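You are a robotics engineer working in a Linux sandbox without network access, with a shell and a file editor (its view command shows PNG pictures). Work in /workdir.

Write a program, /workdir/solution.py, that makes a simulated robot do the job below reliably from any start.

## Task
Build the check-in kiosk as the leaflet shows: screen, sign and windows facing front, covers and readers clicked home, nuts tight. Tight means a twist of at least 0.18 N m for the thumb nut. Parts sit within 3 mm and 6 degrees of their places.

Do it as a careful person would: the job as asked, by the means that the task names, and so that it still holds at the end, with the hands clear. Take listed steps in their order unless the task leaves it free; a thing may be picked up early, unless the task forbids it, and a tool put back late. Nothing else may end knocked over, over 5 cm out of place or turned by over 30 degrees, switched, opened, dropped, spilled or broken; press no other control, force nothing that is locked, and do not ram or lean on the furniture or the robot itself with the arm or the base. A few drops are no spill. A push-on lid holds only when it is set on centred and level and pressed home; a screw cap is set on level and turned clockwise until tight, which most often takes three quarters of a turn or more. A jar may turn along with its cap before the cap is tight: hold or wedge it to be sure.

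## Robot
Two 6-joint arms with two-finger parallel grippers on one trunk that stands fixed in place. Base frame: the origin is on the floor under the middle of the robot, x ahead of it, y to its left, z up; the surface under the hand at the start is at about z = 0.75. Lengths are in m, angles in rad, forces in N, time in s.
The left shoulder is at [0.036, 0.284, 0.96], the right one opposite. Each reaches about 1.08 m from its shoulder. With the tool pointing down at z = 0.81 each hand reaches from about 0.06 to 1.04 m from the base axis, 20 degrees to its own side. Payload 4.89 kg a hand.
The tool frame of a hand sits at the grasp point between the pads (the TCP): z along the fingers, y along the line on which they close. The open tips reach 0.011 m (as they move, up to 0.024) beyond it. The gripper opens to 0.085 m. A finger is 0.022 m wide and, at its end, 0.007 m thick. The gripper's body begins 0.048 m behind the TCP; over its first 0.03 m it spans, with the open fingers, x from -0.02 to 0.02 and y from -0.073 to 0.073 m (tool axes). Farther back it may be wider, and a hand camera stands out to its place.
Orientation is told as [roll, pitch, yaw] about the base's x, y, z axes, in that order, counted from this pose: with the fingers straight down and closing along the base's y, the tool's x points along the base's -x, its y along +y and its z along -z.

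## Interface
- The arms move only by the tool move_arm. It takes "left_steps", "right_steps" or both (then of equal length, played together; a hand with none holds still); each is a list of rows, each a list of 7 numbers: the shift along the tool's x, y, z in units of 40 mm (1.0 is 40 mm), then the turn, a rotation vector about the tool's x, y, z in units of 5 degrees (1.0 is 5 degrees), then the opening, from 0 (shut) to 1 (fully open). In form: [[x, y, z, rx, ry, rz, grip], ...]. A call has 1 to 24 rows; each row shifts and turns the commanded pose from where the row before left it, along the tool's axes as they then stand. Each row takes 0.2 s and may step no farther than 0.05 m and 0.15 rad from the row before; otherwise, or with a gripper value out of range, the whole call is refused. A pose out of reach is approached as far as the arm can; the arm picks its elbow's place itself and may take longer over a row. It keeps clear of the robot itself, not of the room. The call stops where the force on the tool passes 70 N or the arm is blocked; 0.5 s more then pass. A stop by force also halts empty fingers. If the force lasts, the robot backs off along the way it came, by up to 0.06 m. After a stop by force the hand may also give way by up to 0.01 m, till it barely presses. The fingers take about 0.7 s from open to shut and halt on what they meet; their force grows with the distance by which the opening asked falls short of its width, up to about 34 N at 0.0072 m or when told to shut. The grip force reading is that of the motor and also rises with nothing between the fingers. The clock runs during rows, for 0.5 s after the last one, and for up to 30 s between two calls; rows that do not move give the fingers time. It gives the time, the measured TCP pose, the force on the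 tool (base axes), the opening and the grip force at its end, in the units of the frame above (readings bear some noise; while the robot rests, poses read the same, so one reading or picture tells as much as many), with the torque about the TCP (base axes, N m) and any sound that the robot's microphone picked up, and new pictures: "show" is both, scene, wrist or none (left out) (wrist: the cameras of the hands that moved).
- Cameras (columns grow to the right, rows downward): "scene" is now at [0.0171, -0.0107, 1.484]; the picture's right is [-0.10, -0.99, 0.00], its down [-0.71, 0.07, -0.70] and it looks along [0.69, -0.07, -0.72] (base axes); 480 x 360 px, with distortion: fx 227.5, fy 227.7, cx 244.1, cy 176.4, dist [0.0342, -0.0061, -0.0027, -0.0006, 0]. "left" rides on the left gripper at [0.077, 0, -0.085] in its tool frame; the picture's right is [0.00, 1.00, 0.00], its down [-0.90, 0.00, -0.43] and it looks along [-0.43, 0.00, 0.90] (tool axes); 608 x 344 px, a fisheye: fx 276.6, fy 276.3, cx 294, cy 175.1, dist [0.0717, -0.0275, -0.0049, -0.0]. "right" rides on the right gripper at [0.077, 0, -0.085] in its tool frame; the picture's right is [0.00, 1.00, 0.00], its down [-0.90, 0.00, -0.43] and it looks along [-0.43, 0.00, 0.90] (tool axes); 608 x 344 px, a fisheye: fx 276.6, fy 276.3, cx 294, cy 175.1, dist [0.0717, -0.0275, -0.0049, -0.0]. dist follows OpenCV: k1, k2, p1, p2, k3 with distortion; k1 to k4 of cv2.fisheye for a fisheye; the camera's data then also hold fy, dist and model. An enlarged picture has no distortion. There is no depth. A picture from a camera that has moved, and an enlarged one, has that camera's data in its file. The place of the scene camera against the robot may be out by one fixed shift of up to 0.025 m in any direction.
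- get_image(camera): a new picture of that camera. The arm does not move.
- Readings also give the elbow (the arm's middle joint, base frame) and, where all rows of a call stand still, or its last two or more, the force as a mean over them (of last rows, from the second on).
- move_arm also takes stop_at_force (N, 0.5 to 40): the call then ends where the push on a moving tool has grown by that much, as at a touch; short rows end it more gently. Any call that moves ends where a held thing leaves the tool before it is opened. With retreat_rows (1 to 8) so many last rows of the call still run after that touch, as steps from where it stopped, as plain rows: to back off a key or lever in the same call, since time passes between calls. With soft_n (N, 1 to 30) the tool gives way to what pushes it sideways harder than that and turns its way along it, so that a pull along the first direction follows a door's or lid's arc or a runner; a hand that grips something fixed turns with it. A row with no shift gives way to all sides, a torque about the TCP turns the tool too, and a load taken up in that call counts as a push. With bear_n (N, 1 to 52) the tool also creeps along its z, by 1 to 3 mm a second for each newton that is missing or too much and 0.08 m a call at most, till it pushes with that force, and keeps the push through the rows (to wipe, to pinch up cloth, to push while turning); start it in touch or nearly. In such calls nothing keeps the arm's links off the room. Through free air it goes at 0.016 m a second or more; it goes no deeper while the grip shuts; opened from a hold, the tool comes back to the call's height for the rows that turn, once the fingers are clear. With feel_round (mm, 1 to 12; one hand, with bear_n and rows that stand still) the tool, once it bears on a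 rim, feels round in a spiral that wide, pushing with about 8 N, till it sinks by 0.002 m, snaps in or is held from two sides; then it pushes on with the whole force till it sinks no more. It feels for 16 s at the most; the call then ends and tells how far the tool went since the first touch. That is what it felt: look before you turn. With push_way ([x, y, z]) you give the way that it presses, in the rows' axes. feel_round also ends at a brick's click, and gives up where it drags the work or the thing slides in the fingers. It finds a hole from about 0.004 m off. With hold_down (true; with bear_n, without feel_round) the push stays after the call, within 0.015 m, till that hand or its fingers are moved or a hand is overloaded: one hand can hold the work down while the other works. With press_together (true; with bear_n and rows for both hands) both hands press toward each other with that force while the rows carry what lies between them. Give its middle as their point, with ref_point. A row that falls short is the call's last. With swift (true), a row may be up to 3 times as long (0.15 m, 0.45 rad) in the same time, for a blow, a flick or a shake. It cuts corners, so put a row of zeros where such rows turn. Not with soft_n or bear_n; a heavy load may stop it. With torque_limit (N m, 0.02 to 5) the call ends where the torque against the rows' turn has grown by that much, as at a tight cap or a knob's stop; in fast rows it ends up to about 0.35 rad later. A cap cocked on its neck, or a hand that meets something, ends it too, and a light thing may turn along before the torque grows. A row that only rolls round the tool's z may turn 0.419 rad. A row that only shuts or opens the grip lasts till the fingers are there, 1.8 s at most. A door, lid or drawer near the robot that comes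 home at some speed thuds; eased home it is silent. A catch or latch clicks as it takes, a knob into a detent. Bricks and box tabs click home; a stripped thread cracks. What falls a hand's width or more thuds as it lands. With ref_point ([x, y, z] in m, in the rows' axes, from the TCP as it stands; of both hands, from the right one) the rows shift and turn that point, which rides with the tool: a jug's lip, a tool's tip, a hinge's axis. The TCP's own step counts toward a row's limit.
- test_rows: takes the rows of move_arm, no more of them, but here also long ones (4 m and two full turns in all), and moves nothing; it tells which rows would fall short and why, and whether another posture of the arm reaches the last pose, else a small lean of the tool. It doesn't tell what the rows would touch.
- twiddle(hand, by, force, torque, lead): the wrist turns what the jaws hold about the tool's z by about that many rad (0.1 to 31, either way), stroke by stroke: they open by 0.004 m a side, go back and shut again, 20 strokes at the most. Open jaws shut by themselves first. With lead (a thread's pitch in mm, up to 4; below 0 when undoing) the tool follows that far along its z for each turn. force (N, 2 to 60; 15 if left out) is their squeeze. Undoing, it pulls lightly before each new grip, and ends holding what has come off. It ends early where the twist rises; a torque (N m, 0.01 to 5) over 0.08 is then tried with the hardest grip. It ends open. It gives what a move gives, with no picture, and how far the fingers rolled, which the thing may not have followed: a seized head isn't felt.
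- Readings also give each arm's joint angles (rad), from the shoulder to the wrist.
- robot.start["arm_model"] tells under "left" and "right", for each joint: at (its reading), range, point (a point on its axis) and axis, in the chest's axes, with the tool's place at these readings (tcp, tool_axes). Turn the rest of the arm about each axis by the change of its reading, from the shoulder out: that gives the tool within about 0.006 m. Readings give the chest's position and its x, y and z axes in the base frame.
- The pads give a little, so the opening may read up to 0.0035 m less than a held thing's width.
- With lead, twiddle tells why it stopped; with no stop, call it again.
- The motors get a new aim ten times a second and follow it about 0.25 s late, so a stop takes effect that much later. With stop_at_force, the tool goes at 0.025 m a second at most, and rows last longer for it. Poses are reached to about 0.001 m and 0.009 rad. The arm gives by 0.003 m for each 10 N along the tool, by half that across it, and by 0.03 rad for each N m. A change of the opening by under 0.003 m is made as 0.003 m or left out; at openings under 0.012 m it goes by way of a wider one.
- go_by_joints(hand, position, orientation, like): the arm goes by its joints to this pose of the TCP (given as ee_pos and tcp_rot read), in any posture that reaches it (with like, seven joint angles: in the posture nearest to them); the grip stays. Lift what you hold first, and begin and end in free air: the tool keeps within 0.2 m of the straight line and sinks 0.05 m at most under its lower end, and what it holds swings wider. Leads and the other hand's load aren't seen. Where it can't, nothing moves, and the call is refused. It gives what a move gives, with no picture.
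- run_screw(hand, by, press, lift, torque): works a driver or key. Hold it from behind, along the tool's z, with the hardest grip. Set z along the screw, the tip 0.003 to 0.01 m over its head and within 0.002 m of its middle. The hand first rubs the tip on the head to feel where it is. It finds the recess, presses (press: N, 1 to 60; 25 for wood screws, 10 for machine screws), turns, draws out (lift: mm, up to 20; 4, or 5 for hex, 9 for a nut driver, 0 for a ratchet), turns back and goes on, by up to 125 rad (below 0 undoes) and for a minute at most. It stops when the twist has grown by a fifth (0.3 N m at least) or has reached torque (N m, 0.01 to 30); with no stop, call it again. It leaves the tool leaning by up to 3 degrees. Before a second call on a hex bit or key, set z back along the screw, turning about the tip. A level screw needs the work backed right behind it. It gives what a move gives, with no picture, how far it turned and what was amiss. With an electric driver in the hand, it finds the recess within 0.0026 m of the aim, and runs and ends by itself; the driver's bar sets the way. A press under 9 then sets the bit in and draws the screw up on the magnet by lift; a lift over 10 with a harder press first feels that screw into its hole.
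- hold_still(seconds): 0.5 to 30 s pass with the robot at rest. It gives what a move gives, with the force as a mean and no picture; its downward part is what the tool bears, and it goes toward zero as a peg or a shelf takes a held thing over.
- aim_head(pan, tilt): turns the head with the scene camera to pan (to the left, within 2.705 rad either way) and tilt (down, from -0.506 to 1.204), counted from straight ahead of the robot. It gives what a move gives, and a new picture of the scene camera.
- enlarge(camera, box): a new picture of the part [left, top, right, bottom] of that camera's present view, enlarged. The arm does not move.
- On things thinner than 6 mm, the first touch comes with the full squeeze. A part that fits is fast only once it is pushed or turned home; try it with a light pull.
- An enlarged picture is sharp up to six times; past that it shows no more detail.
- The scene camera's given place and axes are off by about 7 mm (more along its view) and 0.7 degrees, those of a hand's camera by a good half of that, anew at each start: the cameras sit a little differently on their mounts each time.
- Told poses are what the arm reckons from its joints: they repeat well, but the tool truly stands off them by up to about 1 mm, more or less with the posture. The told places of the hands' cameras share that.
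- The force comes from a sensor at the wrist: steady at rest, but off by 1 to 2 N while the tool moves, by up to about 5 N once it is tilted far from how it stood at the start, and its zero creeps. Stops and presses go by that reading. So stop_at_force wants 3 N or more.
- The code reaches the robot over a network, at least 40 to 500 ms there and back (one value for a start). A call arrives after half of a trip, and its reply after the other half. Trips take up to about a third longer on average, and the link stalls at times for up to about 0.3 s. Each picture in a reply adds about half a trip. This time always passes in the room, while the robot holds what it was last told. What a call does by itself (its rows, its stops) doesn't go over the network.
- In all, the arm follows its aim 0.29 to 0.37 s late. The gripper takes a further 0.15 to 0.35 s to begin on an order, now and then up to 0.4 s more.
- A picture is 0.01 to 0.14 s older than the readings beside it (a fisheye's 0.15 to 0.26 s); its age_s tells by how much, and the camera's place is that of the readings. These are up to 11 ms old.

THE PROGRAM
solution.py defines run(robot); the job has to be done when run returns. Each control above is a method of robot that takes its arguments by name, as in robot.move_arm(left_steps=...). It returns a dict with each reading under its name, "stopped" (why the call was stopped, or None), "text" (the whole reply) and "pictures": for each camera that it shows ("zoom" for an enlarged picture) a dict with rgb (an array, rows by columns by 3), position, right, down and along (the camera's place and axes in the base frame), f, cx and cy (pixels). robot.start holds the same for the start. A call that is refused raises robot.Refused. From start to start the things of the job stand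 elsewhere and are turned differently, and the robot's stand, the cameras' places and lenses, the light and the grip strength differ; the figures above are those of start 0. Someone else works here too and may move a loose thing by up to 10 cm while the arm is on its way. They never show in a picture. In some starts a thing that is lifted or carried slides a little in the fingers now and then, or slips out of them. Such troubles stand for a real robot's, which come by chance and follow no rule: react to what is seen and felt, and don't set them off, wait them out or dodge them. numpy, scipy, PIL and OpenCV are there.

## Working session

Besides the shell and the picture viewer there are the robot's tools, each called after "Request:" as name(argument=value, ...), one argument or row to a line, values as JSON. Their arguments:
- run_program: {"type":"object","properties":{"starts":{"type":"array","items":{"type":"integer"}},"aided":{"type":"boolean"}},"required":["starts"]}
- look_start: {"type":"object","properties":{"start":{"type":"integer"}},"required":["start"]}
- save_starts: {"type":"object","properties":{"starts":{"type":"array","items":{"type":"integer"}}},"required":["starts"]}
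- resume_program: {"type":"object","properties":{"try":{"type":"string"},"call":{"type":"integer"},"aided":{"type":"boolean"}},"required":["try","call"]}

Start 0 reads:
t: 0.0
left_ee_pos: [0.5902, 0.1902, 1.0178]
left_tcp_rot: [0.0, -0.002, 0.0]
left_ft_force: [0.0, 0.0, 0.0]
left_moment: [0.0, 0.0, 0.0]
left_grip_width: 0.0851
left_grasp_force: 0.1
left_joint angles: [0.175, 0.208, 0.0, 1.665, 1.874, 1.571, 0.175]
left_elbow: [0.145, 0.398, 1.3759]
right_ee_pos: [0.6667, -0.3232, 1.0408]
right_tcp_rot: [0.0, 0.0, 0.0]
right_ft_force: [0.0, 0.0, 0.0]
right_moment: [0.0, 0.0, 0.0]
right_grip_width: 0.0851
right_grasp_force: 0.1
right_joint angles: [-0.061, 0.279, 0.0, 1.513, 1.791, 1.571, -0.061]
right_elbow: [0.1769, -0.42, 1.3692]
chest position: [0.0001, 0.0, 0.9601]
chest axes: [[1.0, -0.0002, 0.0], [0.0002, 1.0, 0.0], [0.0, 0.0, 1.0]]
head pan, tilt: [-0.103, 0.801]
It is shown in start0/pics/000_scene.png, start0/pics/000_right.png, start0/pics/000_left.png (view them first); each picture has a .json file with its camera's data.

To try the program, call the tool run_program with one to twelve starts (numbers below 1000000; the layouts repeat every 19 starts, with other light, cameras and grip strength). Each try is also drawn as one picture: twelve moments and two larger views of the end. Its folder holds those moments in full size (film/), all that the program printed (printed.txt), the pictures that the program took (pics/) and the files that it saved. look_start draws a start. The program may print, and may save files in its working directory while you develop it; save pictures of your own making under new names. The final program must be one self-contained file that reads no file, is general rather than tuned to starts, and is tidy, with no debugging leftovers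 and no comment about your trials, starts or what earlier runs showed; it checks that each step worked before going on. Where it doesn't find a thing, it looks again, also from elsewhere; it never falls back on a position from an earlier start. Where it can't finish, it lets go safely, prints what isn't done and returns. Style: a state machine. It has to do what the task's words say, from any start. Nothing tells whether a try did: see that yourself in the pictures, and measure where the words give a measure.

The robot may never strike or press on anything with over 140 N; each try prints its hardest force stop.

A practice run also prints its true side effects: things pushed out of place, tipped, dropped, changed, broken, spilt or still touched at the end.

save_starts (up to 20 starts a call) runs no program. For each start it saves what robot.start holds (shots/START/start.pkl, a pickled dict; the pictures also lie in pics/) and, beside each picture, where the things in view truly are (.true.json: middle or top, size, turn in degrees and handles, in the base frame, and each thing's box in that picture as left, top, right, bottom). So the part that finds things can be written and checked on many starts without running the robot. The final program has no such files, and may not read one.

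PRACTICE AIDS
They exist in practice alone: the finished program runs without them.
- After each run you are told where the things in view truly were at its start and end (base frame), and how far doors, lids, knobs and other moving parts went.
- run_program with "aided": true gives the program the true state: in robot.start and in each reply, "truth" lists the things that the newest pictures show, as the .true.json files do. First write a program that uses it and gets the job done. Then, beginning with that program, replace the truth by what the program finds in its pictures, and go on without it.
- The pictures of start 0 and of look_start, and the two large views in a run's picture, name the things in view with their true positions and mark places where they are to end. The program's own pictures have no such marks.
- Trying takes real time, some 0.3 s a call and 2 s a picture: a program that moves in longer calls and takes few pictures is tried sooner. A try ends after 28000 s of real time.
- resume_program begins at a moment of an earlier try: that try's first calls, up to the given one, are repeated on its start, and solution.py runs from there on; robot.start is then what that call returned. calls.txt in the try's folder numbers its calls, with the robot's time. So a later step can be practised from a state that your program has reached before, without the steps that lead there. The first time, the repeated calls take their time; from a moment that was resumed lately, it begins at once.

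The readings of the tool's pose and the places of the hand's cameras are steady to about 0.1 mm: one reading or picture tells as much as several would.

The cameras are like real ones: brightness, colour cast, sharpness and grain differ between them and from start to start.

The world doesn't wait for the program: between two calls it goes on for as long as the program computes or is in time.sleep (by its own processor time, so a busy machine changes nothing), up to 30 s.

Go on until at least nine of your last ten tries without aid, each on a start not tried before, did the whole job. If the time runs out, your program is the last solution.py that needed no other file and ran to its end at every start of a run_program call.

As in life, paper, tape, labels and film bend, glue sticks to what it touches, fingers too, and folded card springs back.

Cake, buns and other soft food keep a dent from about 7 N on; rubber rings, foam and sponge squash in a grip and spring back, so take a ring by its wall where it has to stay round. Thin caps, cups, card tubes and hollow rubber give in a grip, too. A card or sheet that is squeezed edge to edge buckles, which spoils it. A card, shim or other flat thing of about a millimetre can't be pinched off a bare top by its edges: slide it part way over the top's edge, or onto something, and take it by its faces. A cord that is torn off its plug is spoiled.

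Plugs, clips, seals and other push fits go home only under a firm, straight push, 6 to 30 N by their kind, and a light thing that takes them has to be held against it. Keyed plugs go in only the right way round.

```bash
cd /workdir; ls -laR . | head -100; nproc; free -g; python3 -c "import numpy, scipy, cv2, PIL; print(numpy.__version__, scipy.__version__, cv2.__version__, PIL.__version__)"; python3 --version
```

```text
.:
total 16
drwxr-xr-x  4 agent agent 4096 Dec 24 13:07 .
drwxr-xr-x 22 root  root  4096 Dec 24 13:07 ..
drwxr-xr-x  2 agent agent 4096 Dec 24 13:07 pics
drwxr-xr-x  3 agent agent 4096 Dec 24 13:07 start0

./pics:
total 8
drwxr-xr-x 2 agent agent 4096 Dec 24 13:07 .
drwxr-xr-x 4 agent agent 4096 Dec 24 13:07 ..

./start0:
total 12
drwxr-xr-x 3 agent agent 4096 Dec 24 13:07 .
drwxr-xr-x 4 agent agent 4096 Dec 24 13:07 ..
drwxr-xr-x 2 agent agent 4096 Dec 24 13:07 pics

./start0/pics:
total 880
drwxr-xr-x 2 agent agent   4096 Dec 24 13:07 .
drwxr-xr-x 3 agent agent   4096 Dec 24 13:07 ..
-rw-r--r-- 1 agent agent    270 Jan  1  1970 000_left.json
-rw-r--r-- 1 agent agent 317817 Jan  1  1970 000_left.png
-rw-r--r-- 1 agent agent    269 Jan  1  1970 000_right.json
-rw-r--r-- 1 agent agent 310935 Jan  1  1970 000_right.png
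-rw-r--r-- 1 agent agent    277 Jan  1  1970 000_scene.json
-rw-r--r-- 1 agent agent 249334 Jan  1  1970 000_scene.png
2
               total        used        free      shared  buff/cache   available
Mem:               3           0           3           0           0           3
Swap:              0           0           0
2.3.5 1.16.1 4.12.0 12.3.0
Python 3.13.15
```

View /workdir/start0/pics/000_scene.png

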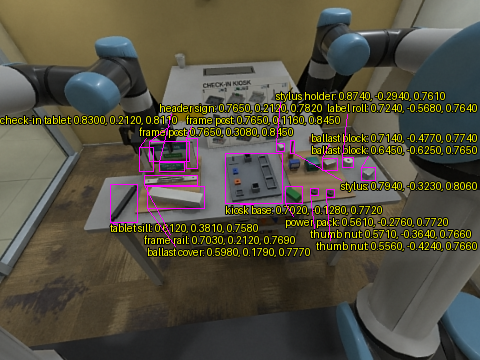

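View /workdir/start0/pics/000_left.png

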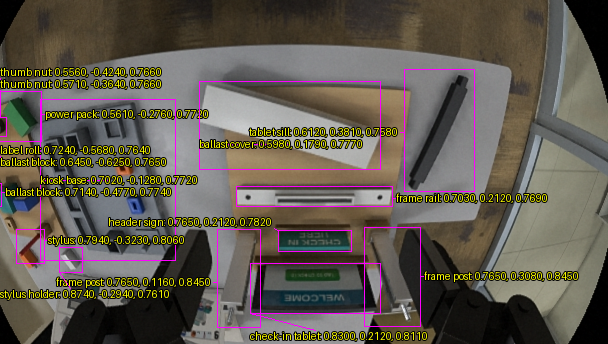

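View /workdir/start0/pics/000_right.png

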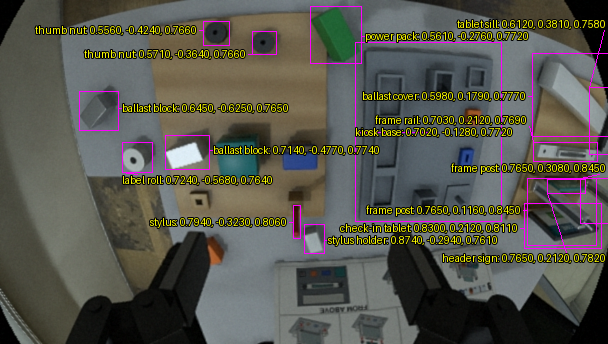

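Request:
save_starts(
  starts=[0,1,2,3,4,5,6,7,8,9,10,11,12,13,14,15,16,17,18],
)

```text
shots/0: start.pkl, pics/000_scene.true.json, pics/000_right.true.json, pics/000_left.true.json
shots/1: start.pkl, pics/000_scene.true.json, pics/000_right.true.json, pics/000_left.true.json
shots/2: start.pkl, pics/000_scene.true.json, pics/000_right.true.json, pics/000_left.true.json
shots/3: start.pkl, pics/000_scene.true.json, pics/000_right.true.json, pics/000_left.true.json
shots/4: start.pkl, pics/000_scene.true.json, pics/000_right.true.json, pics/000_left.true.json
shots/5: start.pkl, pics/000_scene.true.json, pics/000_right.true.json, pics/000_left.true.json
shots/6: start.pkl, pics/000_scene.true.json, pics/000_right.true.json, pics/000_left.true.json
shots/7: start.pkl, pics/000_scene.true.json, pics/000_right.true.json, pics/000_left.true.json
shots/8: start.pkl, pics/000_scene.true.json, pics/000_right.true.json, pics/000_left.true.json
shots/9: start.pkl, pics/000_scene.true.json, pics/000_right.true.json, pics/000_left.true.json
shots/10: start.pkl, pics/000_scene.true.json, pics/000_right.true.json, pics/000_left.true.json
shots/11: start.pkl, pics/000_scene.true.json, pics/000_right.true.json, pics/000_left.true.json
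shots/12: start.pkl, pics/000_scene.true.json, pics/000_right.true.json, pics/000_left.true.json
shots/13: start.pkl, pics/000_scene.true.json, pics/000_right.true.json, pics/000_left.true.json
shots/14: start.pkl, pics/000_scene.true.json, pics/000_right.true.json, pics/000_left.true.json
shots/15: start.pkl, pics/000_scene.true.json, pics/000_right.true.json, pics/000_left.true.json
shots/16: start.pkl, pics/000_scene.true.json, pics/000_right.true.json, pics/000_left.true.json
shots/17: start.pkl, pics/000_scene.true.json, pics/000_right.true.json, pics/000_left.true.json
shots/18: start.pkl, pics/000_scene.true.json, pics/000_right.true.json, pics/000_left.true.json
```

```bash
cd /workdir; cat start0/pics/*.json; ls -R shots | head -40
```

```text
{"position": [0.5123, 0.1915, 1.1001], "right": [0.0002, 1.0, 0.0007], "down": [0.9015, -0.0005, 0.4327], "along": [0.4327, 0.0005, -0.9015], "f": 276.6, "cx": 294.0, "cy": 175.1, "fy": 276.3, "dist": [0.0717, -0.0275, -0.0049, -0.0], "model": "fisheye", "age_s": 0.199}{"position": [0.5895, -0.3241, 1.1246], "right": [0.0013, 1.0, 0.0014], "down": [0.902, -0.0018, 0.4318], "along": [0.4318, 0.0008, -0.902], "f": 276.6, "cx": 294.0, "cy": 175.1, "fy": 276.3, "dist": [0.0717, -0.0275, -0.0049, -0.0], "model": "fisheye", "age_s": 0.162}{"position": [0.0171, -0.0107, 1.484], "right": [-0.1034, -0.9946, 0.0], "down": [-0.714, 0.0742, -0.6962], "along": [0.6925, -0.072, -0.7179], "f": 227.5, "cx": 244.1, "cy": 176.4, "fy": 227.7, "dist": [0.0342, -0.0061, -0.0027, -0.0006, 0], "model": "radial", "age_s": 0.033}shots:
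0
1
10
11
12
13
14
15
16
17
18
2
3
4
5
6
7
8
9

shots/0:
pics
start.pkl

shots/0/pics:
000_left.json
000_left.png
000_left.true.json
000_right.json
000_right.png
000_right.true.json
000_scene.json
000_scene.png
000_scene.true.json

shots/1:
pics
start.pkl
```

```bash
cd /workdir; cat shots/0/pics/000_scene.true.json; echo; cat shots/0/pics/000_right.true.json; echo; python3 -c "
import pickle
d=pickle.load(open('shots/0/start.pkl','rb'))
for k,v in d.items():
    if k=='pictures':
        for c,p in v.items(): print(c,{a:(b.shape if a=='rgb' else b) for a,b in p.items()})
    else: print(k,repr(v))
"
```

```text
{"time_s": 0.0, "things": [{"name": "kiosk base", "centre": [0.702, -0.128, 0.772], "size": [0.26, 0.2, 0.045], "yaw": -177.0, "tilt": 0, "foot_top_z": [0.75, 0.795], "box": [225, 153, 282, 203]}, {"name": "ballast block", "centre": [0.645, -0.625, 0.765], "size": [0.05, 0.028, 0.03], "yaw": -55.0, "tilt": 0, "foot_top_z": [0.75, 0.78], "box": [361, 167, 375, 180]}, {"name": "ballast block", "centre": [0.714, -0.477, 0.774], "size": [0.05, 0.028, 0.03], "yaw": 105.0, "tilt": 0, "foot_top_z": [0.759, 0.789], "box": [322, 158, 337, 170]}, {"name": "power pack", "centre": [0.561, -0.276, 0.772], "size": [0.062, 0.028, 0.03], "yaw": 31.0, "tilt": 17, "foot_top_z": [0.75, 0.795], "box": [285, 186, 302, 203]}, {"name": "frame post", "centre": [0.765, 0.308, 0.845], "size": [0.024, 0.022, 0.172], "yaw": -90.0, "tilt": 0, "foot_top_z": [0.759, 0.931], "box": [139, 147, 153, 171]}, {"name": "frame post", "centre": [0.765, 0.116, 0.845], "size": [0.024, 0.022, 0.172], "yaw": -90.0, "tilt": 0, "foot_top_z": [0.759, 0.931], "box": [186, 138, 197, 168]}, {"name": "tablet sill", "centre": [0.612, 0.381, 0.758], "size": [0.172, 0.02, 0.016], "yaw": 163.0, "tilt": 0, "foot_top_z":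 [0.75, 0.766], "box": [110, 184, 137, 222]}, {"name": "check-in tablet", "centre": [0.83, 0.212, 0.811], "size": [0.172, 0.009, 0.105], "yaw": -90.0, "tilt": 0, "foot_top_z": [0.759, 0.864], "box": [149, 141, 189, 161]}, {"name": "frame rail", "centre": [0.703, 0.212, 0.769], "size": [0.216, 0.024, 0.021], "yaw": -90.0, "tilt": 0, "foot_top_z": [0.759, 0.78], "box": [144, 175, 197, 185]}, {"name": "header sign", "centre": [0.765, 0.212, 0.782], "size": [0.1, 0.006, 0.046], "yaw": -90.0, "tilt": 0, "foot_top_z": [0.759, 0.805], "box": [159, 162, 184, 171]}, {"name": "label roll", "centre": [0.724, -0.568, 0.764], "size": [0.038, 0.038, 0.028], "yaw": 51.0, "tilt": 0, "foot_top_z": [0.75, 0.778], "box": [342, 157, 353, 167]}, {"name": "stylus holder", "centre": [0.874, -0.294, 0.761], "size": [0.022, 0.022, 0.04], "yaw": -165.0, "tilt": 90, "foot_top_z": [0.75, 0.772], "box": [276, 143, 284, 151]}, {"name": "stylus", "centre": [0.794, -0.323, 0.806], "size": [0.009, 0.009, 0.095], "yaw": -88.0, "tilt": 0, "foot_top_z": [0.759, 0.854], "box": [290, 140, 294, 153]}, {"name": "ballast cover", "centre": [0.598, 0.179, 0.777], "size": [0.207, 0.045, 0.036], "yaw": -107.0, "tilt": 0, "foot_top_z": [0.759, 0.795], "box": [147, 186, 204, 208]}, {"name": "thumb nut", "centre": [0.571, -0.364, 0.766], "size": [0.028, 0.028, 0.015], "yaw": -88.0, "tilt": 0, "foot_top_z": [0.759, 0.774], "box": [310, 188, 318, 195]}, {"name": "thumb nut", "centre": [0.556, -0.424, 0.766], "size": [0.028, 0.028, 0.015], "yaw": -116.0, "tilt": 0, "foot_top_z": [0.759, 0.774], "box": [326, 189, 334, 197]}]}
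{"time_s": 0.0, "things": [{"name": "kiosk base", "centre": [0.702, -0.128, 0.772], "size": [0.26, 0.2, 0.045], "yaw": -177.0, "tilt": 0, "foot_top_z": [0.75, 0.795], "box": [355, 42, 501, 221]}, {"name": "ballast block", "centre": [0.645, -0.625, 0.765], "size": [0.05, 0.028, 0.03], "yaw": -55.0, "tilt": 0, "foot_top_z": [0.75, 0.78], "box": [79, 91, 118, 130]}, {"name": "ballast block", "centre": [0.714, -0.477, 0.774], "size": [0.05, 0.028, 0.03], "yaw": 105.0, "tilt": 0, "foot_top_z": [0.759, 0.789], "box": [165, 135, 209, 169]}, {"name": "power pack", "centre": [0.561, -0.276, 0.772], "size": [0.062, 0.028, 0.03], "yaw": 31.0, "tilt": 17, "foot_top_z": [0.75, 0.795], "box": [310, 6, 361, 63]}, {"name": "frame post", "centre": [0.765, 0.308, 0.845], "size": [0.024, 0.022, 0.172], "yaw": -90.0, "tilt": 0, "foot_top_z": [0.759, 0.931], "box": [580, 178, 619, 223]}, {"name": "frame post", "centre": [0.765, 0.116, 0.845], "size": [0.024, 0.022, 0.172], "yaw": -90.0, "tilt": 0, "foot_top_z": [0.759, 0.931], "box": [527, 178, 596, 245]}, {"name": "tablet sill", "centre": [0.612, 0.381, 0.758], "size": [0.172, 0.02, 0.016], "yaw": 163.0, "tilt": 0, "foot_top_z": [0.75, 0.766], "box": [589, 87, 619, 154]}, {"name": "check-in tablet", "centre": [0.83, 0.212, 0.811], "size": [0.172, 0.009, 0.105], "yaw": -90.0, "tilt": 0, "foot_top_z": [0.759, 0.864], "box": [524, 203, 601, 248]}, {"name": "frame rail", "centre": [0.703, 0.212, 0.769], "size": [0.216, 0.024, 0.021], "yaw": -90.0, "tilt": 0, "foot_top_z": [0.759, 0.78], "box": [533, 142, 597, 161]}, {"name": "header sign", "centre": [0.765, 0.212, 0.782], "size": [0.1, 0.006, 0.046], "yaw": -90.0, "tilt": 0, "foot_top_z": [0.759, 0.805], "box": [547, 179, 585, 193]}, {"name": "label roll", "centre": [0.724, -0.568, 0.764], "size":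 [0.038, 0.038, 0.028], "yaw": 51.0, "tilt": 0, "foot_top_z": [0.75, 0.778], "box": [122, 142, 152, 172]}, {"name": "stylus holder", "centre": [0.874, -0.294, 0.761], "size": [0.022, 0.022, 0.04], "yaw": -165.0, "tilt": 90, "foot_top_z": [0.75, 0.772], "box": [304, 224, 324, 253]}, {"name": "stylus", "centre": [0.794, -0.323, 0.806], "size": [0.009, 0.009, 0.095], "yaw": -88.0, "tilt": 0, "foot_top_z": [0.759, 0.854], "box": [293, 205, 300, 238]}, {"name": "ballast cover", "centre": [0.598, 0.179, 0.777], "size": [0.207, 0.045, 0.036], "yaw": -107.0, "tilt": 0, "foot_top_z": [0.759, 0.795], "box": [532, 53, 608, 136]}, {"name": "thumb nut", "centre": [0.571, -0.364, 0.766], "size": [0.028, 0.028, 0.015], "yaw": -88.0, "tilt": 0, "foot_top_z": [0.759, 0.774], "box": [252, 31, 276, 54]}, {"name": "thumb nut", "centre": [0.556, -0.424, 0.766], "size": [0.028, 0.028, 0.015], "yaw": -116.0, "tilt": 0, "foot_top_z": [0.759, 0.774], "box": [203, 21, 229, 45]}]}
stopped None
text 't: 0.0\nleft_ee_pos: [0.5902, 0.1902, 1.0178]\nleft_tcp_rot: [0.0, -0.002, 0.0]\nleft_ft_force: [0.0, 0.0, 0.0]\nleft_moment: [0.0, 0.0, 0.0]\nleft_grip_width: 0.0851\nleft_grasp_force: 0.1\nleft_joint angles: [0.175, 0.208, 0.0, 1.665, 1.874, 1.571, 0.175]\nleft_elbow: [0.145, 0.398, 1.3759]\nright_ee_pos: [0.6667, -0.3232, 1.0408]\nright_tcp_rot: [0.0, 0.0, 0.0]\nright_ft_force: [0.0, 0.0, 0.0]\nright_moment: [0.0, 0.0, 0.0]\nright_grip_width: 0.0851\nright_grasp_force: 0.1\nright_joint angles: [-0.061, 0.279, 0.0, 1.513, 1.791, 1.571, -0.061]\nright_elbow: [0.1769, -0.42, 1.3692]\nchest position: [0.0001, 0.0, 0.9601]\nchest axes: [[1.0, -0.0002, 0.0], [0.0002, 1.0, 0.0], [0.0, 0.0, 1.0]]\nhead pan, tilt: [-0.103, 0.801]'
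t 0.0
left_ee_pos [0.5902, 0.1902, 1.0178]
left_tcp_rot [0.0, -0.002, 0.0]
left_ft_force [0.0, 0.0, 0.0]
left_moment [0.0, 0.0, 0.0]
left_grip_width 0.0851
left_grasp_force 0.1
left_joint angles [0.175, 0.208, 0.0, 1.665, 1.874, 1.571, 0.175]
left_elbow [0.145, 0.398, 1.3759]
right_ee_pos [0.6667, -0.3232, 1.0408]
right_tcp_rot [0.0, 0.0, 0.0]
right_ft_force [0.0, 0.0, 0.0]
right_moment [0.0, 0.0, 0.0]
right_grip_width 0.0851
right_grasp_force 0.1
right_joint angles [-0.061, 0.279, 0.0, 1.513, 1.791, 1.571, -0.061]
right_elbow [0.1769, -0.42, 1.3692]
chest position [0.0001, 0.0, 0.9601]
chest axes [[1.0, -0.0002, 0.0], [0.0002, 1.0, 0.0], [0.0, 0.0, 1.0]]
head pan, tilt [-0.103, 0.801]
scene {'position': array([ 0.0171, -0.0107,  1.484 ]), 'right': array([-0.1034, -0.9946,  0.    ]), 'down': array([-0.714 ,  0.0742, -0.6962]), 'along': array([ 0.6925, -0.072 , -0.7179]), 'f': 227.5, 'cx': 244.1, 'cy': 176.4, 'fy': 227.7, 'dist': array([ 0.0342, -0.0061, -0.0027, -0.0006,  0.    ]), 'model': 'radial', 'age_s': 0.033, 'rgb': (360, 480, 3)}
right {'position': array([ 0.5895, -0.3241,  1.1246]), 'right': array([0.0013, 1.    , 0.0014]), 'down': array([ 0.902 , -0.0018,  0.4318]), 'along': array([ 4.318e-01,  8.000e-04, -9.020e-01]), 'f': 276.6, 'cx': 294.0, 'cy': 175.1, 'fy': 276.3, 'dist': array([ 0.0717, -0.0275, -0.0049, -0.    ]), 'model': 'fisheye', 'age_s': 0.162, 'rgb': (344, 608, 3)}
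left {'position': array([0.5123, 0.1915, 1.1001]), 'right': array([2.e-04, 1.e+00, 7.e-04]), 'down': array([ 9.015e-01, -5.000e-04,  4.327e-01]), 'along': array([ 4.327e-01,  5.000e-04, -9.015e-01]), 'f': 276.6, 'cx': 294.0, 'cy': 175.1, 'fy': 276.3, 'dist': array([ 0.0717, -0.0275, -0.0049, -0.    ]), 'model': 'fisheye', 'age_s': 0.199, 'rgb': (344, 608, 3)}
arm_model {'left': {'at': [0.17453, 0.207, 0.0, 1.66557, 1.87413, 1.57045, 0.17523], 'range': [[-2.96706, 2.96706], [-1.65806, 1.95477], [0.0, 0.0], [0.03491, 2.86234], [-1.15192, 4.76475], [-2.96706, 2.96706], [-3.05433, 3.05433]], 'point': [[0.06, 0.42, 0.0], [0.036, 0.2841, 0.0], [0.036, 0.2841, 0.0], [0.1448, 0.3979, 0.4159], [0.5134, 0.3329, 0.2994], [0.4913, 0.2078, 0.2994], [0.59, 0.1904, 0.1996]], 'axis': [[0.0, 0.0, -1.0], [0.1737, 0.9848, 0.0], [0.0, 0.0, 0.0], [0.1737, 0.9848, 0.0], [-0.1737, -0.9848, 0.0], [0.9848, -0.1737, 0.0016], [-0.0015, 0.0006, 1.0]], 'slides': [False, False, False, False, False, False, False], 'tcp': [0.5902, 0.1903, 0.0575], 'tool_axes': [[-1.0, -0.0006, -0.0015], [-0.0006, 1.0, -0.0006], [0.0015, -0.0006, -1.0]]}, 'right': {'at': [-0.06161, 0.27855, 0.0, 1.5125, 1.79158, 1.5708, -0.06126], 'range': [[-2.96706, 2.96706], [-1.65806, 1.95477], [0.0, 0.0], [0.03491, 2.86234], [-1.15192, 4.76475], [-2.96706, 2.96706], [-3.05433, 3.05433]], 'point': [[0.06, -0.42, 0.0], [0.0685, -0.2823, 0.0], [0.0685, -0.2823, 0.0], [0.1771, -0.4202, 0.4086], [0.5589, -0.4438, 0.3229], [0.5667, -0.317, 0.3229], [0.6666, -0.3232, 0.223]], 'axis': [[0.0, 0.0, 1.0], [0.0616, 0.9981, 0.0], [0.0, 0.0, 0.0], [0.0616, 0.9981, 0.0], [-0.0616, -0.9981, 0.0], [-0.9981, 0.0616, -0.0004], [0.0004, 0.0, -1.0]], 'slides': [False, False, False, False, False, False, False], 'tcp': [0.6666, -0.3232, 0.0809], 'tool_axes':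 [[-1.0, 0.0003, -0.0004], [0.0003, 1.0, 0.0], [0.0004, 0.0, -1.0]]}}
```

```bash
cd /workdir; mkdir -p v; python3 -c "
from PIL import Image
for n in ['scene','left','right']:
    im=Image.open(f'shots/0/pics/000_{n}.png'); im.resize((im.width*3,im.height*3),Image.LANCZOS).save(f'v/s0_{n}.png')
"
```

```text
(no output)
```

View /workdir/v/s0_scene.png

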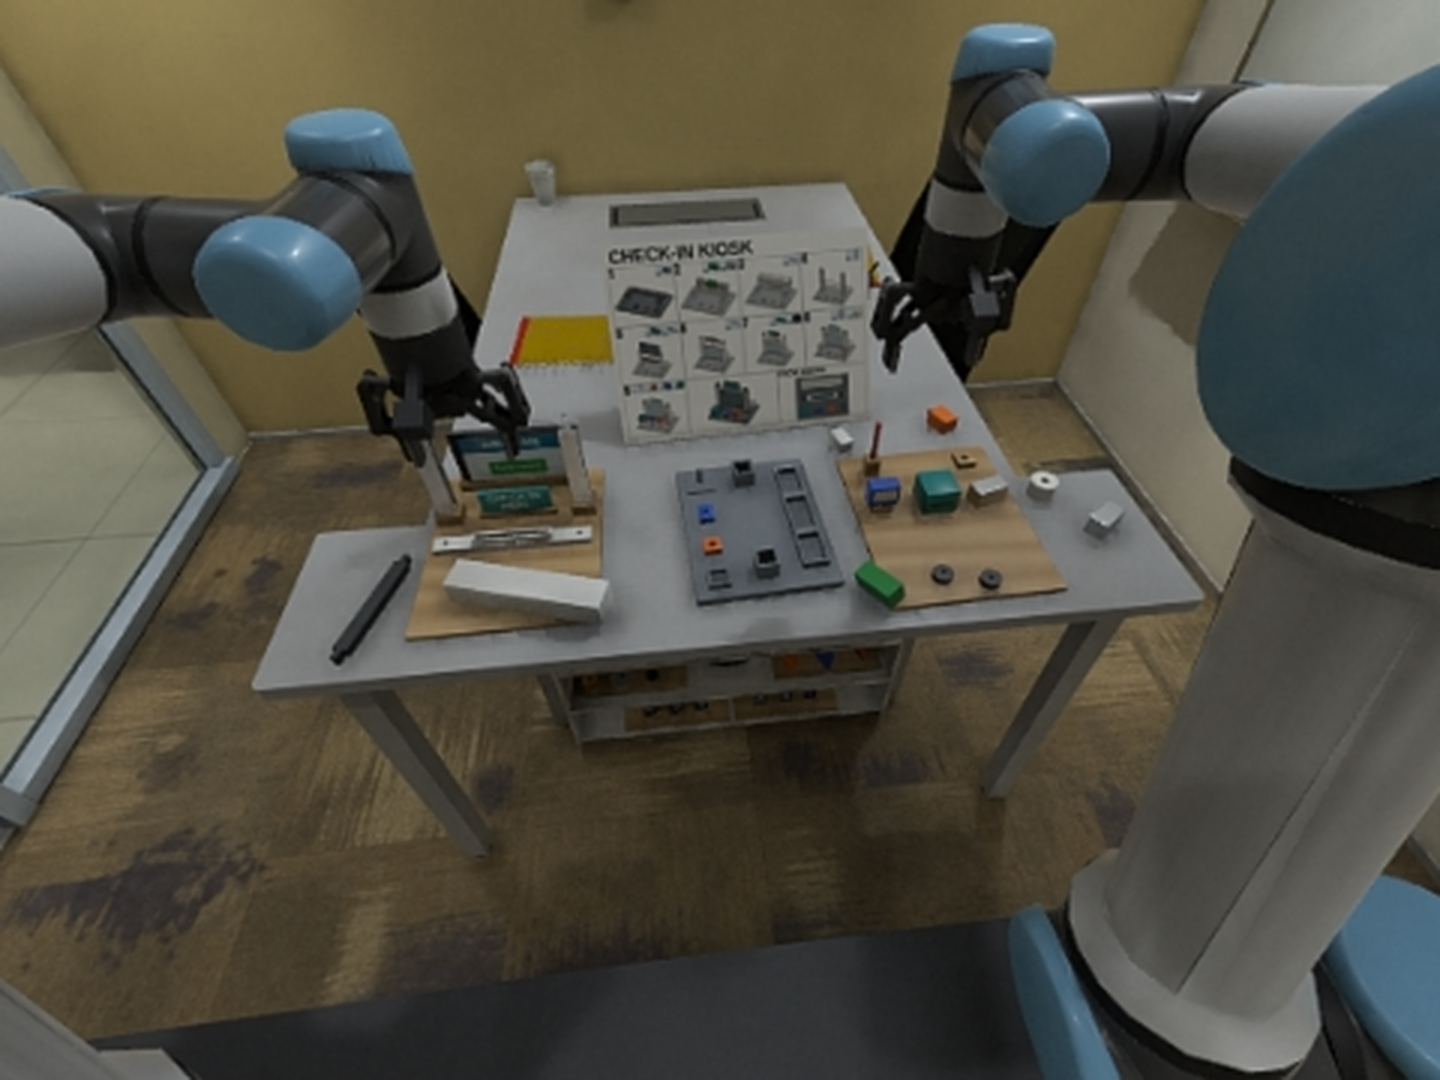

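View /workdir/v/s0_right.png

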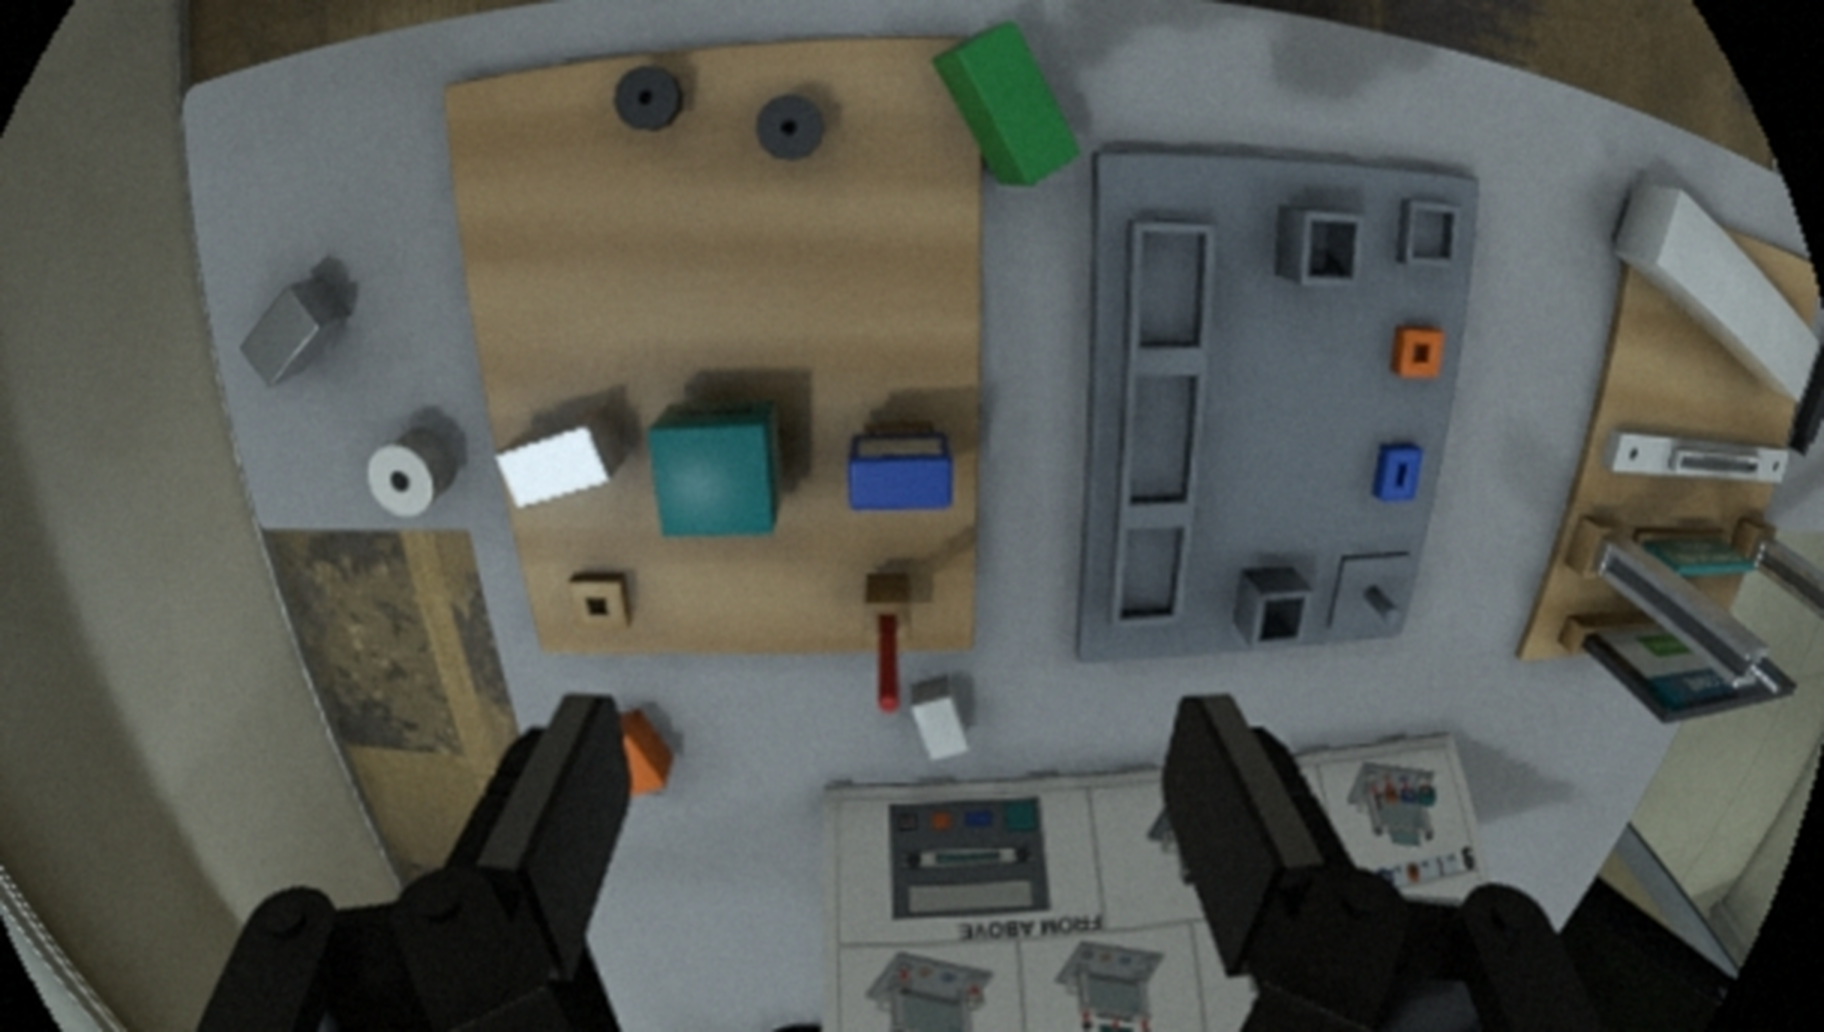

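View /workdir/v/s0_left.png

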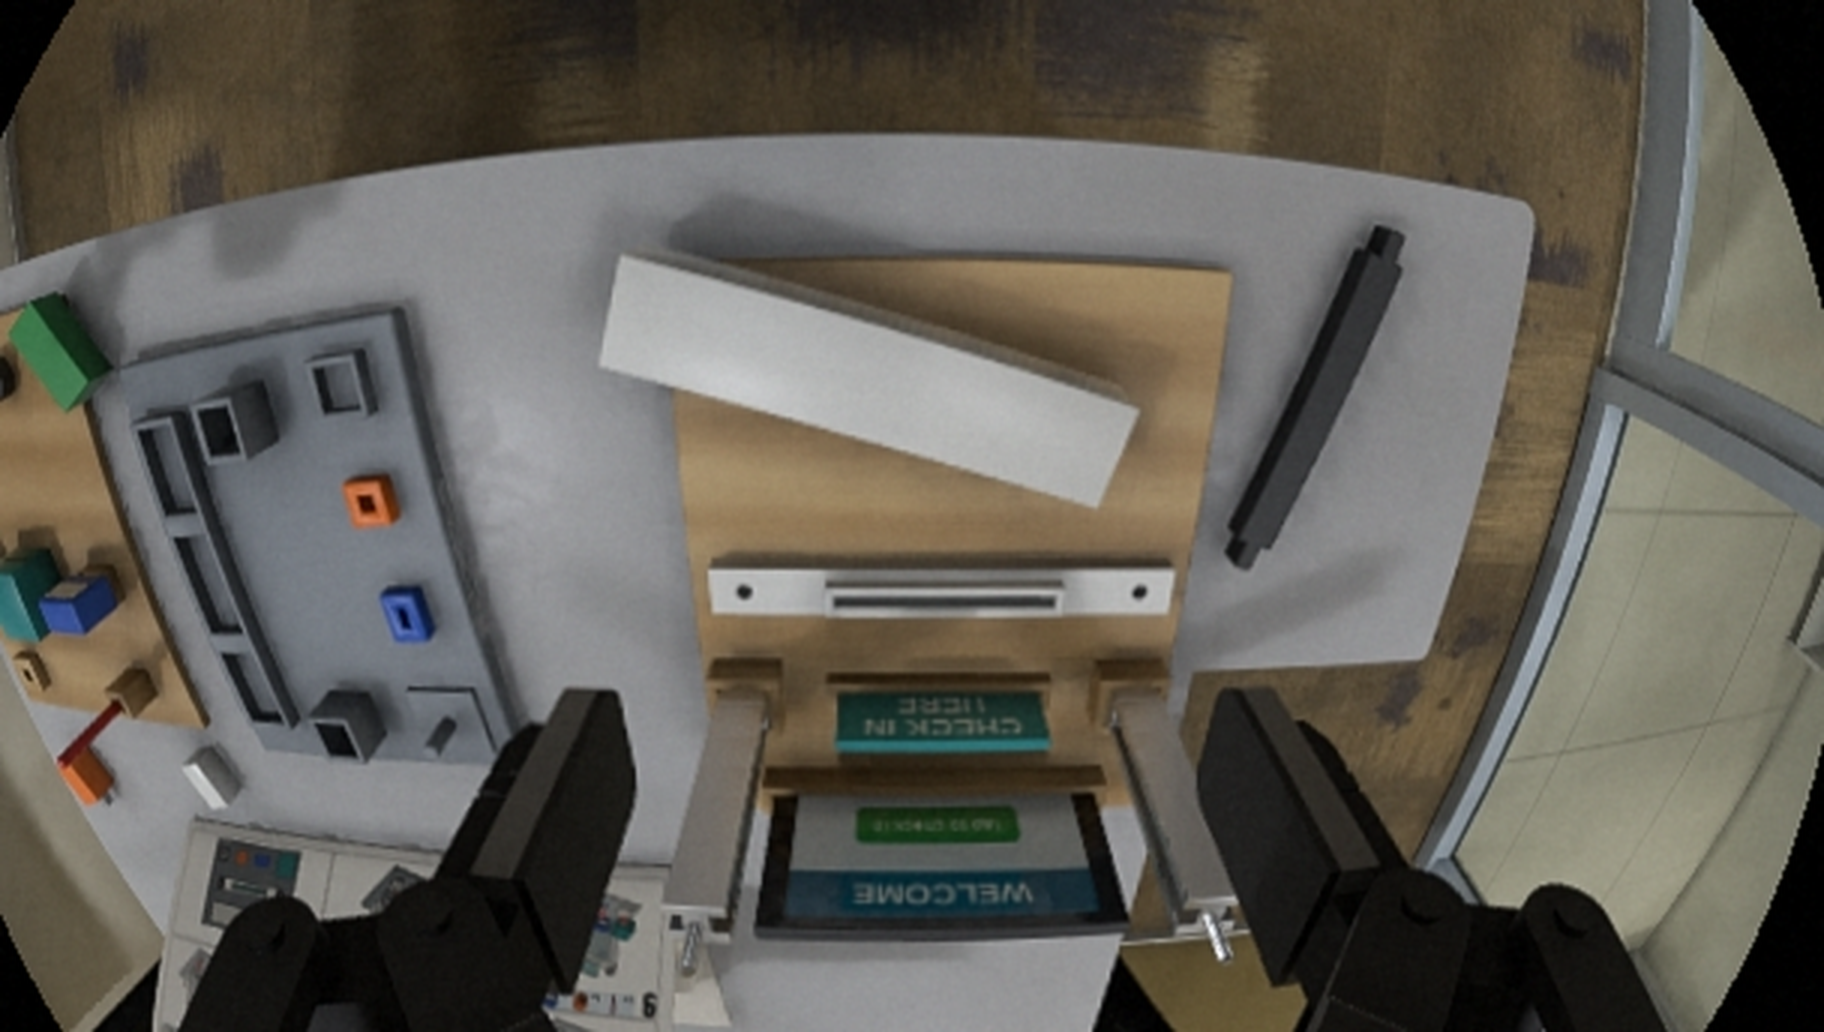

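```bash
cd /workdir; python3 -c "
from PIL import Image
for k in range(0,2):
    W=Image.new('RGB',(480*4,360*3))
    for i in range(12):
        s=k*12+i
        if s>18: break
        W.paste(Image.open(f'shots/{s}/pics/000_scene.png'),((i%4)*480,(i//4)*360))
    W.save(f'v/scenes{k}.png')
"
python3 - <<'E'
import json,pickle
for s in range(19):
    T={}
    d=pickle.load(open(f'/workdir/shots/{s}/start.pkl','rb'))
    print('==',s,d['left_ee_pos'],d['right_ee_pos'],d['chest position'],d['head pan, tilt'])
    seen=set()
    for c in ['scene','left','right']:
        for t in json.load(open(f'/workdir/shots/{s}/pics/000_{c}.true.json'))['things']:
            k=(t['name'],tuple(t['centre']))
            if k in seen: continue
            seen.add(k)
            if s<4: print('  ',t['name'],t['centre'],t['size'],t['yaw'],t['tilt'],t['foot_top_z'], [x for x in t if x not in('name','centre','size','yaw','tilt','foot_top_z','box')])
    print(len(seen))
E
```

```text
== 0 [0.5902, 0.1902, 1.0178] [0.6667, -0.3232, 1.0408] [0.0001, 0.0, 0.9601] [-0.103, 0.801]
   kiosk base [0.702, -0.128, 0.772] [0.26, 0.2, 0.045] -177.0 0 [0.75, 0.795] []
   ballast block [0.645, -0.625, 0.765] [0.05, 0.028, 0.03] -55.0 0 [0.75, 0.78] []
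   ballast block [0.714, -0.477, 0.774] [0.05, 0.028, 0.03] 105.0 0 [0.759, 0.789] []
   power pack [0.561, -0.276, 0.772] [0.062, 0.028, 0.03] 31.0 17 [0.75, 0.795] []
   frame post [0.765, 0.308, 0.845] [0.024, 0.022, 0.172] -90.0 0 [0.759, 0.931] []
   frame post [0.765, 0.116, 0.845] [0.024, 0.022, 0.172] -90.0 0 [0.759, 0.931] []
   tablet sill [0.612, 0.381, 0.758] [0.172, 0.02, 0.016] 163.0 0 [0.75, 0.766] []
   check-in tablet [0.83, 0.212, 0.811] [0.172, 0.009, 0.105] -90.0 0 [0.759, 0.864] []
   frame rail [0.703, 0.212, 0.769] [0.216, 0.024, 0.021] -90.0 0 [0.759, 0.78] []
   header sign [0.765, 0.212, 0.782] [0.1, 0.006, 0.046] -90.0 0 [0.759, 0.805] []
   label roll [0.724, -0.568, 0.764] [0.038, 0.038, 0.028] 51.0 0 [0.75, 0.778] []
   stylus holder [0.874, -0.294, 0.761] [0.022, 0.022, 0.04] -165.0 90 [0.75, 0.772] []
   stylus [0.794, -0.323, 0.806] [0.009, 0.009, 0.095] -88.0 0 [0.759, 0.854] []
   ballast cover [0.598, 0.179, 0.777] [0.207, 0.045, 0.036] -107.0 0 [0.759, 0.795] []
   thumb nut [0.571, -0.364, 0.766] [0.028, 0.028, 0.015] -88.0 0 [0.759, 0.774] []
   thumb nut [0.556, -0.424, 0.766] [0.028, 0.028, 0.015] -116.0 0 [0.759, 0.774] []
16
== 1 [0.546, 0.3449, 1.0547] [0.5814, -0.1999, 1.0142] [0.0001, -0.0, 0.9599] [0.0, 0.85]
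   kiosk base [0.702, 0.069, 0.772] [0.26, 0.2, 0.045] -95.0 0 [0.75, 0.795] []
   ballast block [0.523, -0.026, 0.765] [0.05, 0.028, 0.03] 16.0 0 [0.75, 0.78] []
   ballast block [0.632, -0.41, 0.769] [0.05, 0.028, 0.03] 46.0 22 [0.75, 0.788] []
   power pack [0.478, -0.299, 0.765] [0.062, 0.028, 0.03] 73.0 0 [0.75, 0.78] []
   frame post [0.715, 0.458, 0.845] [0.024, 0.022, 0.172] -90.0 0 [0.759, 0.931] []
   frame post [0.715, 0.266, 0.845] [0.024, 0.022, 0.172] -90.0 0 [0.759, 0.931] []
   tablet sill [0.6, 0.362, 0.767] [0.172, 0.02, 0.016] -90.0 0 [0.759, 0.775] []
   check-in tablet [0.78, 0.362, 0.811] [0.172, 0.009, 0.105] -90.0 0 [0.759, 0.864] []
   frame rail [0.653, 0.362, 0.769] [0.216, 0.024, 0.021] -90.0 0 [0.759, 0.78] []
   header sign [0.715, 0.362, 0.782] [0.1, 0.006, 0.046] -90.0 0 [0.759, 0.805] []
   label roll [0.51, -0.101, 0.764] [0.038, 0.038, 0.028] -46.0 0 [0.75, 0.778] []
   stylus holder [0.72, -0.113, 0.77] [0.022, 0.022, 0.04] -18.0 0 [0.75, 0.79] []
   stylus [0.767, -0.187, 0.806] [0.009, 0.009, 0.095] -90.0 0 [0.759, 0.854] []
   ballast cover [0.535, 0.362, 0.777] [0.207, 0.045, 0.036] -90.0 0 [0.759, 0.795] []
   thumb nut [0.543, -0.222, 0.766] [0.028, 0.028, 0.015] -90.0 0 [0.759, 0.774] []
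   thumb nut [0.543, -0.302, 0.766] [0.028, 0.028, 0.015] -90.0 0 [0.759, 0.774] []
16
== 2 [0.6243, 0.303, 1.0805] [0.5144, -0.2216, 1.07] [-0.0, 0.0001, 0.96] [-0.086, 0.81]
   kiosk base [0.74, -0.025, 0.772] [0.26, 0.2, 0.045] 178.0 0 [0.75, 0.795] []
   ballast block [0.595, -0.483, 0.765] [0.05, 0.028, 0.03] -115.0 0 [0.75, 0.78] []
   ballast block [0.557, -0.146, 0.765] [0.05, 0.028, 0.03] -51.0 0 [0.75, 0.78] []
   power pack [0.715, -0.52, 0.765] [0.062, 0.028, 0.03] 134.0 0 [0.75, 0.78] []
   frame post [0.763, 0.37, 0.845] [0.024, 0.022, 0.172] -90.0 0 [0.759, 0.931] []
   frame post [0.764, 0.179, 0.845] [0.024, 0.022, 0.172] -90.0 0 [0.759, 0.931] []
   tablet sill [0.648, 0.274, 0.767] [0.172, 0.02, 0.016] -90.0 0 [0.759, 0.775] []
   check-in tablet [0.828, 0.275, 0.811] [0.172, 0.009, 0.105] -90.0 0 [0.759, 0.864] []
   frame rail [0.702, 0.274, 0.769] [0.216, 0.024, 0.021] -90.0 0 [0.759, 0.78] []
   header sign [0.763, 0.275, 0.782] [0.1, 0.006, 0.046] -90.0 0 [0.759, 0.805] []
   label roll [0.645, -0.172, 0.764] [0.038, 0.038, 0.028] 16.0 0 [0.75, 0.778] []
   stylus holder [0.853, -0.275, 0.779] [0.022, 0.022, 0.04] -123.0 0 [0.759, 0.799] []
   stylus [0.817, -0.237, 0.806] [0.009, 0.009, 0.095] -90.0 0 [0.759, 0.854] []
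   ballast cover [0.583, 0.274, 0.777] [0.207, 0.045, 0.036] -90.0 0 [0.759, 0.795] []
   thumb nut [0.593, -0.272, 0.766] [0.028, 0.028, 0.015] -90.0 0 [0.759, 0.774] []
   thumb nut [0.587, -0.346, 0.766] [0.028, 0.028, 0.015] 77.0 0 [0.759, 0.774] []
16
== 3 [0.6303, 0.2451, 1.0784] [0.6726, -0.2632, 1.0052] [-0.0002, -0.0001, 0.96] [-0.096, 0.84]
   kiosk base [0.742, -0.027, 0.772] [0.26, 0.2, 0.045] -100.0 0 [0.75, 0.795] []
   ballast block [0.632, -0.503, 0.765] [0.05, 0.028, 0.03] -80.0 0 [0.75, 0.78] []
   ballast block [0.739, -0.384, 0.774] [0.05, 0.028, 0.03] -21.0 0 [0.759, 0.789] []
   power pack [0.53, -0.223, 0.765] [0.062, 0.028, 0.03] 84.0 0 [0.75, 0.78] []
   frame post [0.765, 0.408, 0.845] [0.024, 0.022, 0.172] -90.0 0 [0.759, 0.931] []
   frame post [0.765, 0.216, 0.845] [0.024, 0.022, 0.172] -90.0 0 [0.759, 0.931] []
   tablet sill [0.524, 0.209, 0.758] [0.172, 0.02, 0.016] 92.0 0 [0.75, 0.766] []
   check-in tablet [0.83, 0.312, 0.811] [0.172, 0.009, 0.105] -90.0 0 [0.759, 0.864] []
   frame rail [0.703, 0.312, 0.769] [0.216, 0.024, 0.021] -90.0 0 [0.759, 0.78] []
   header sign [0.765, 0.312, 0.782] [0.1, 0.006, 0.046] -90.0 0 [0.759, 0.805] []
   label roll [0.576, -0.084, 0.764] [0.038, 0.038, 0.028] 43.0 0 [0.75, 0.778] []
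   stylus holder [0.894, -0.375, 0.77] [0.022, 0.022, 0.04] 157.0 0 [0.75, 0.79] []
   stylus [0.817, -0.237, 0.806] [0.009, 0.009, 0.095] -90.0 0 [0.759, 0.854] []
   ballast cover [0.585, 0.312, 0.777] [0.207, 0.045, 0.036] -90.0 0 [0.759, 0.795] []
   thumb nut [0.61, -0.274, 0.766] [0.028, 0.028, 0.015] -171.0 0 [0.759, 0.774] []
   thumb nut [0.593, -0.352, 0.766] [0.028, 0.028, 0.015] -90.0 0 [0.759, 0.774] []
16
== 4 [0.7145, 0.3301, 1.0085] [0.5073, -0.2384, 1.0502] [-0.0002, 0.0001, 0.96] [-0.075, 0.651]
16
== 5 [0.5875, 0.2269, 1.0956] [0.507, -0.2398, 1.0952] [-0.0001, 0.0001, 0.96] [-0.082, 0.834]
16
== 6 [0.5491, 0.1136, 1.0479] [0.5455, -0.2943, 1.0379] [0.0002, -0.0001, 0.9601] [-0.183, 0.906]
16
== 7 [0.5232, 0.2001, 1.0865] [0.5352, -0.3369, 1.017] [0.0001, 0.0002, 0.9599] [-0.199, 0.894]
16
== 8 [0.5219, 0.2054, 1.0212] [0.6106, -0.2473, 1.024] [-0.0001, 0.0001, 0.96] [-0.096, 0.878]
16
== 9 [0.5411, 0.1464, 1.0781] [0.5167, -0.3858, 1.0439] [0.0001, -0.0001, 0.9601] [-0.3, 0.831]
16
== 10 [0.5445, 0.1334, 1.0745] [0.5627, -0.3565, 1.0137] [0.0001, 0.0001, 0.9599] [-0.199, 0.888]
16
== 11 [0.5793, 0.2148, 1.0903] [0.5494, -0.3275, 1.0075] [-0.0001, -0.0003, 0.9601] [-0.101, 0.82]
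16
== 12 [0.5618, 0.254, 1.0625] [0.5869, -0.1763, 1.0099] [0.0001, -0.0001, 0.9602] [0.082, 0.812]
16
== 13 [0.5352, 0.1665, 1.0921] [0.5304, -0.3005, 1.0866] [0.0001, 0.0, 0.9601] [-0.108, 0.853]
16
== 14 [0.6009, 0.0811, 1.0464] [0.4912, -0.3355, 1.0259] [0.0001, 0.0, 0.9601] [-0.255, 0.916]
16
== 15 [0.676, 0.1746, 0.9961] [0.597, -0.422, 1.0309] [-0.0, 0.0002, 0.96] [-0.216, 0.761]
16
== 16 [0.7164, 0.2891, 1.0021] [0.5266, -0.1922, 1.0848] [-0.0, 0.0001, 0.9598] [-0.077, 0.796]
16
== 17 [0.6614, 0.3642, 1.0422] [0.6875, -0.3214, 1.0302] [-0.0001, -0.0, 0.96] [-0.086, 0.815]
16
== 18 [0.6296, 0.2789, 1.0759] [0.5601, -0.2876, 1.1016] [0.0002, -0.0001, 0.9602] [-0.075, 1.011]
16
```

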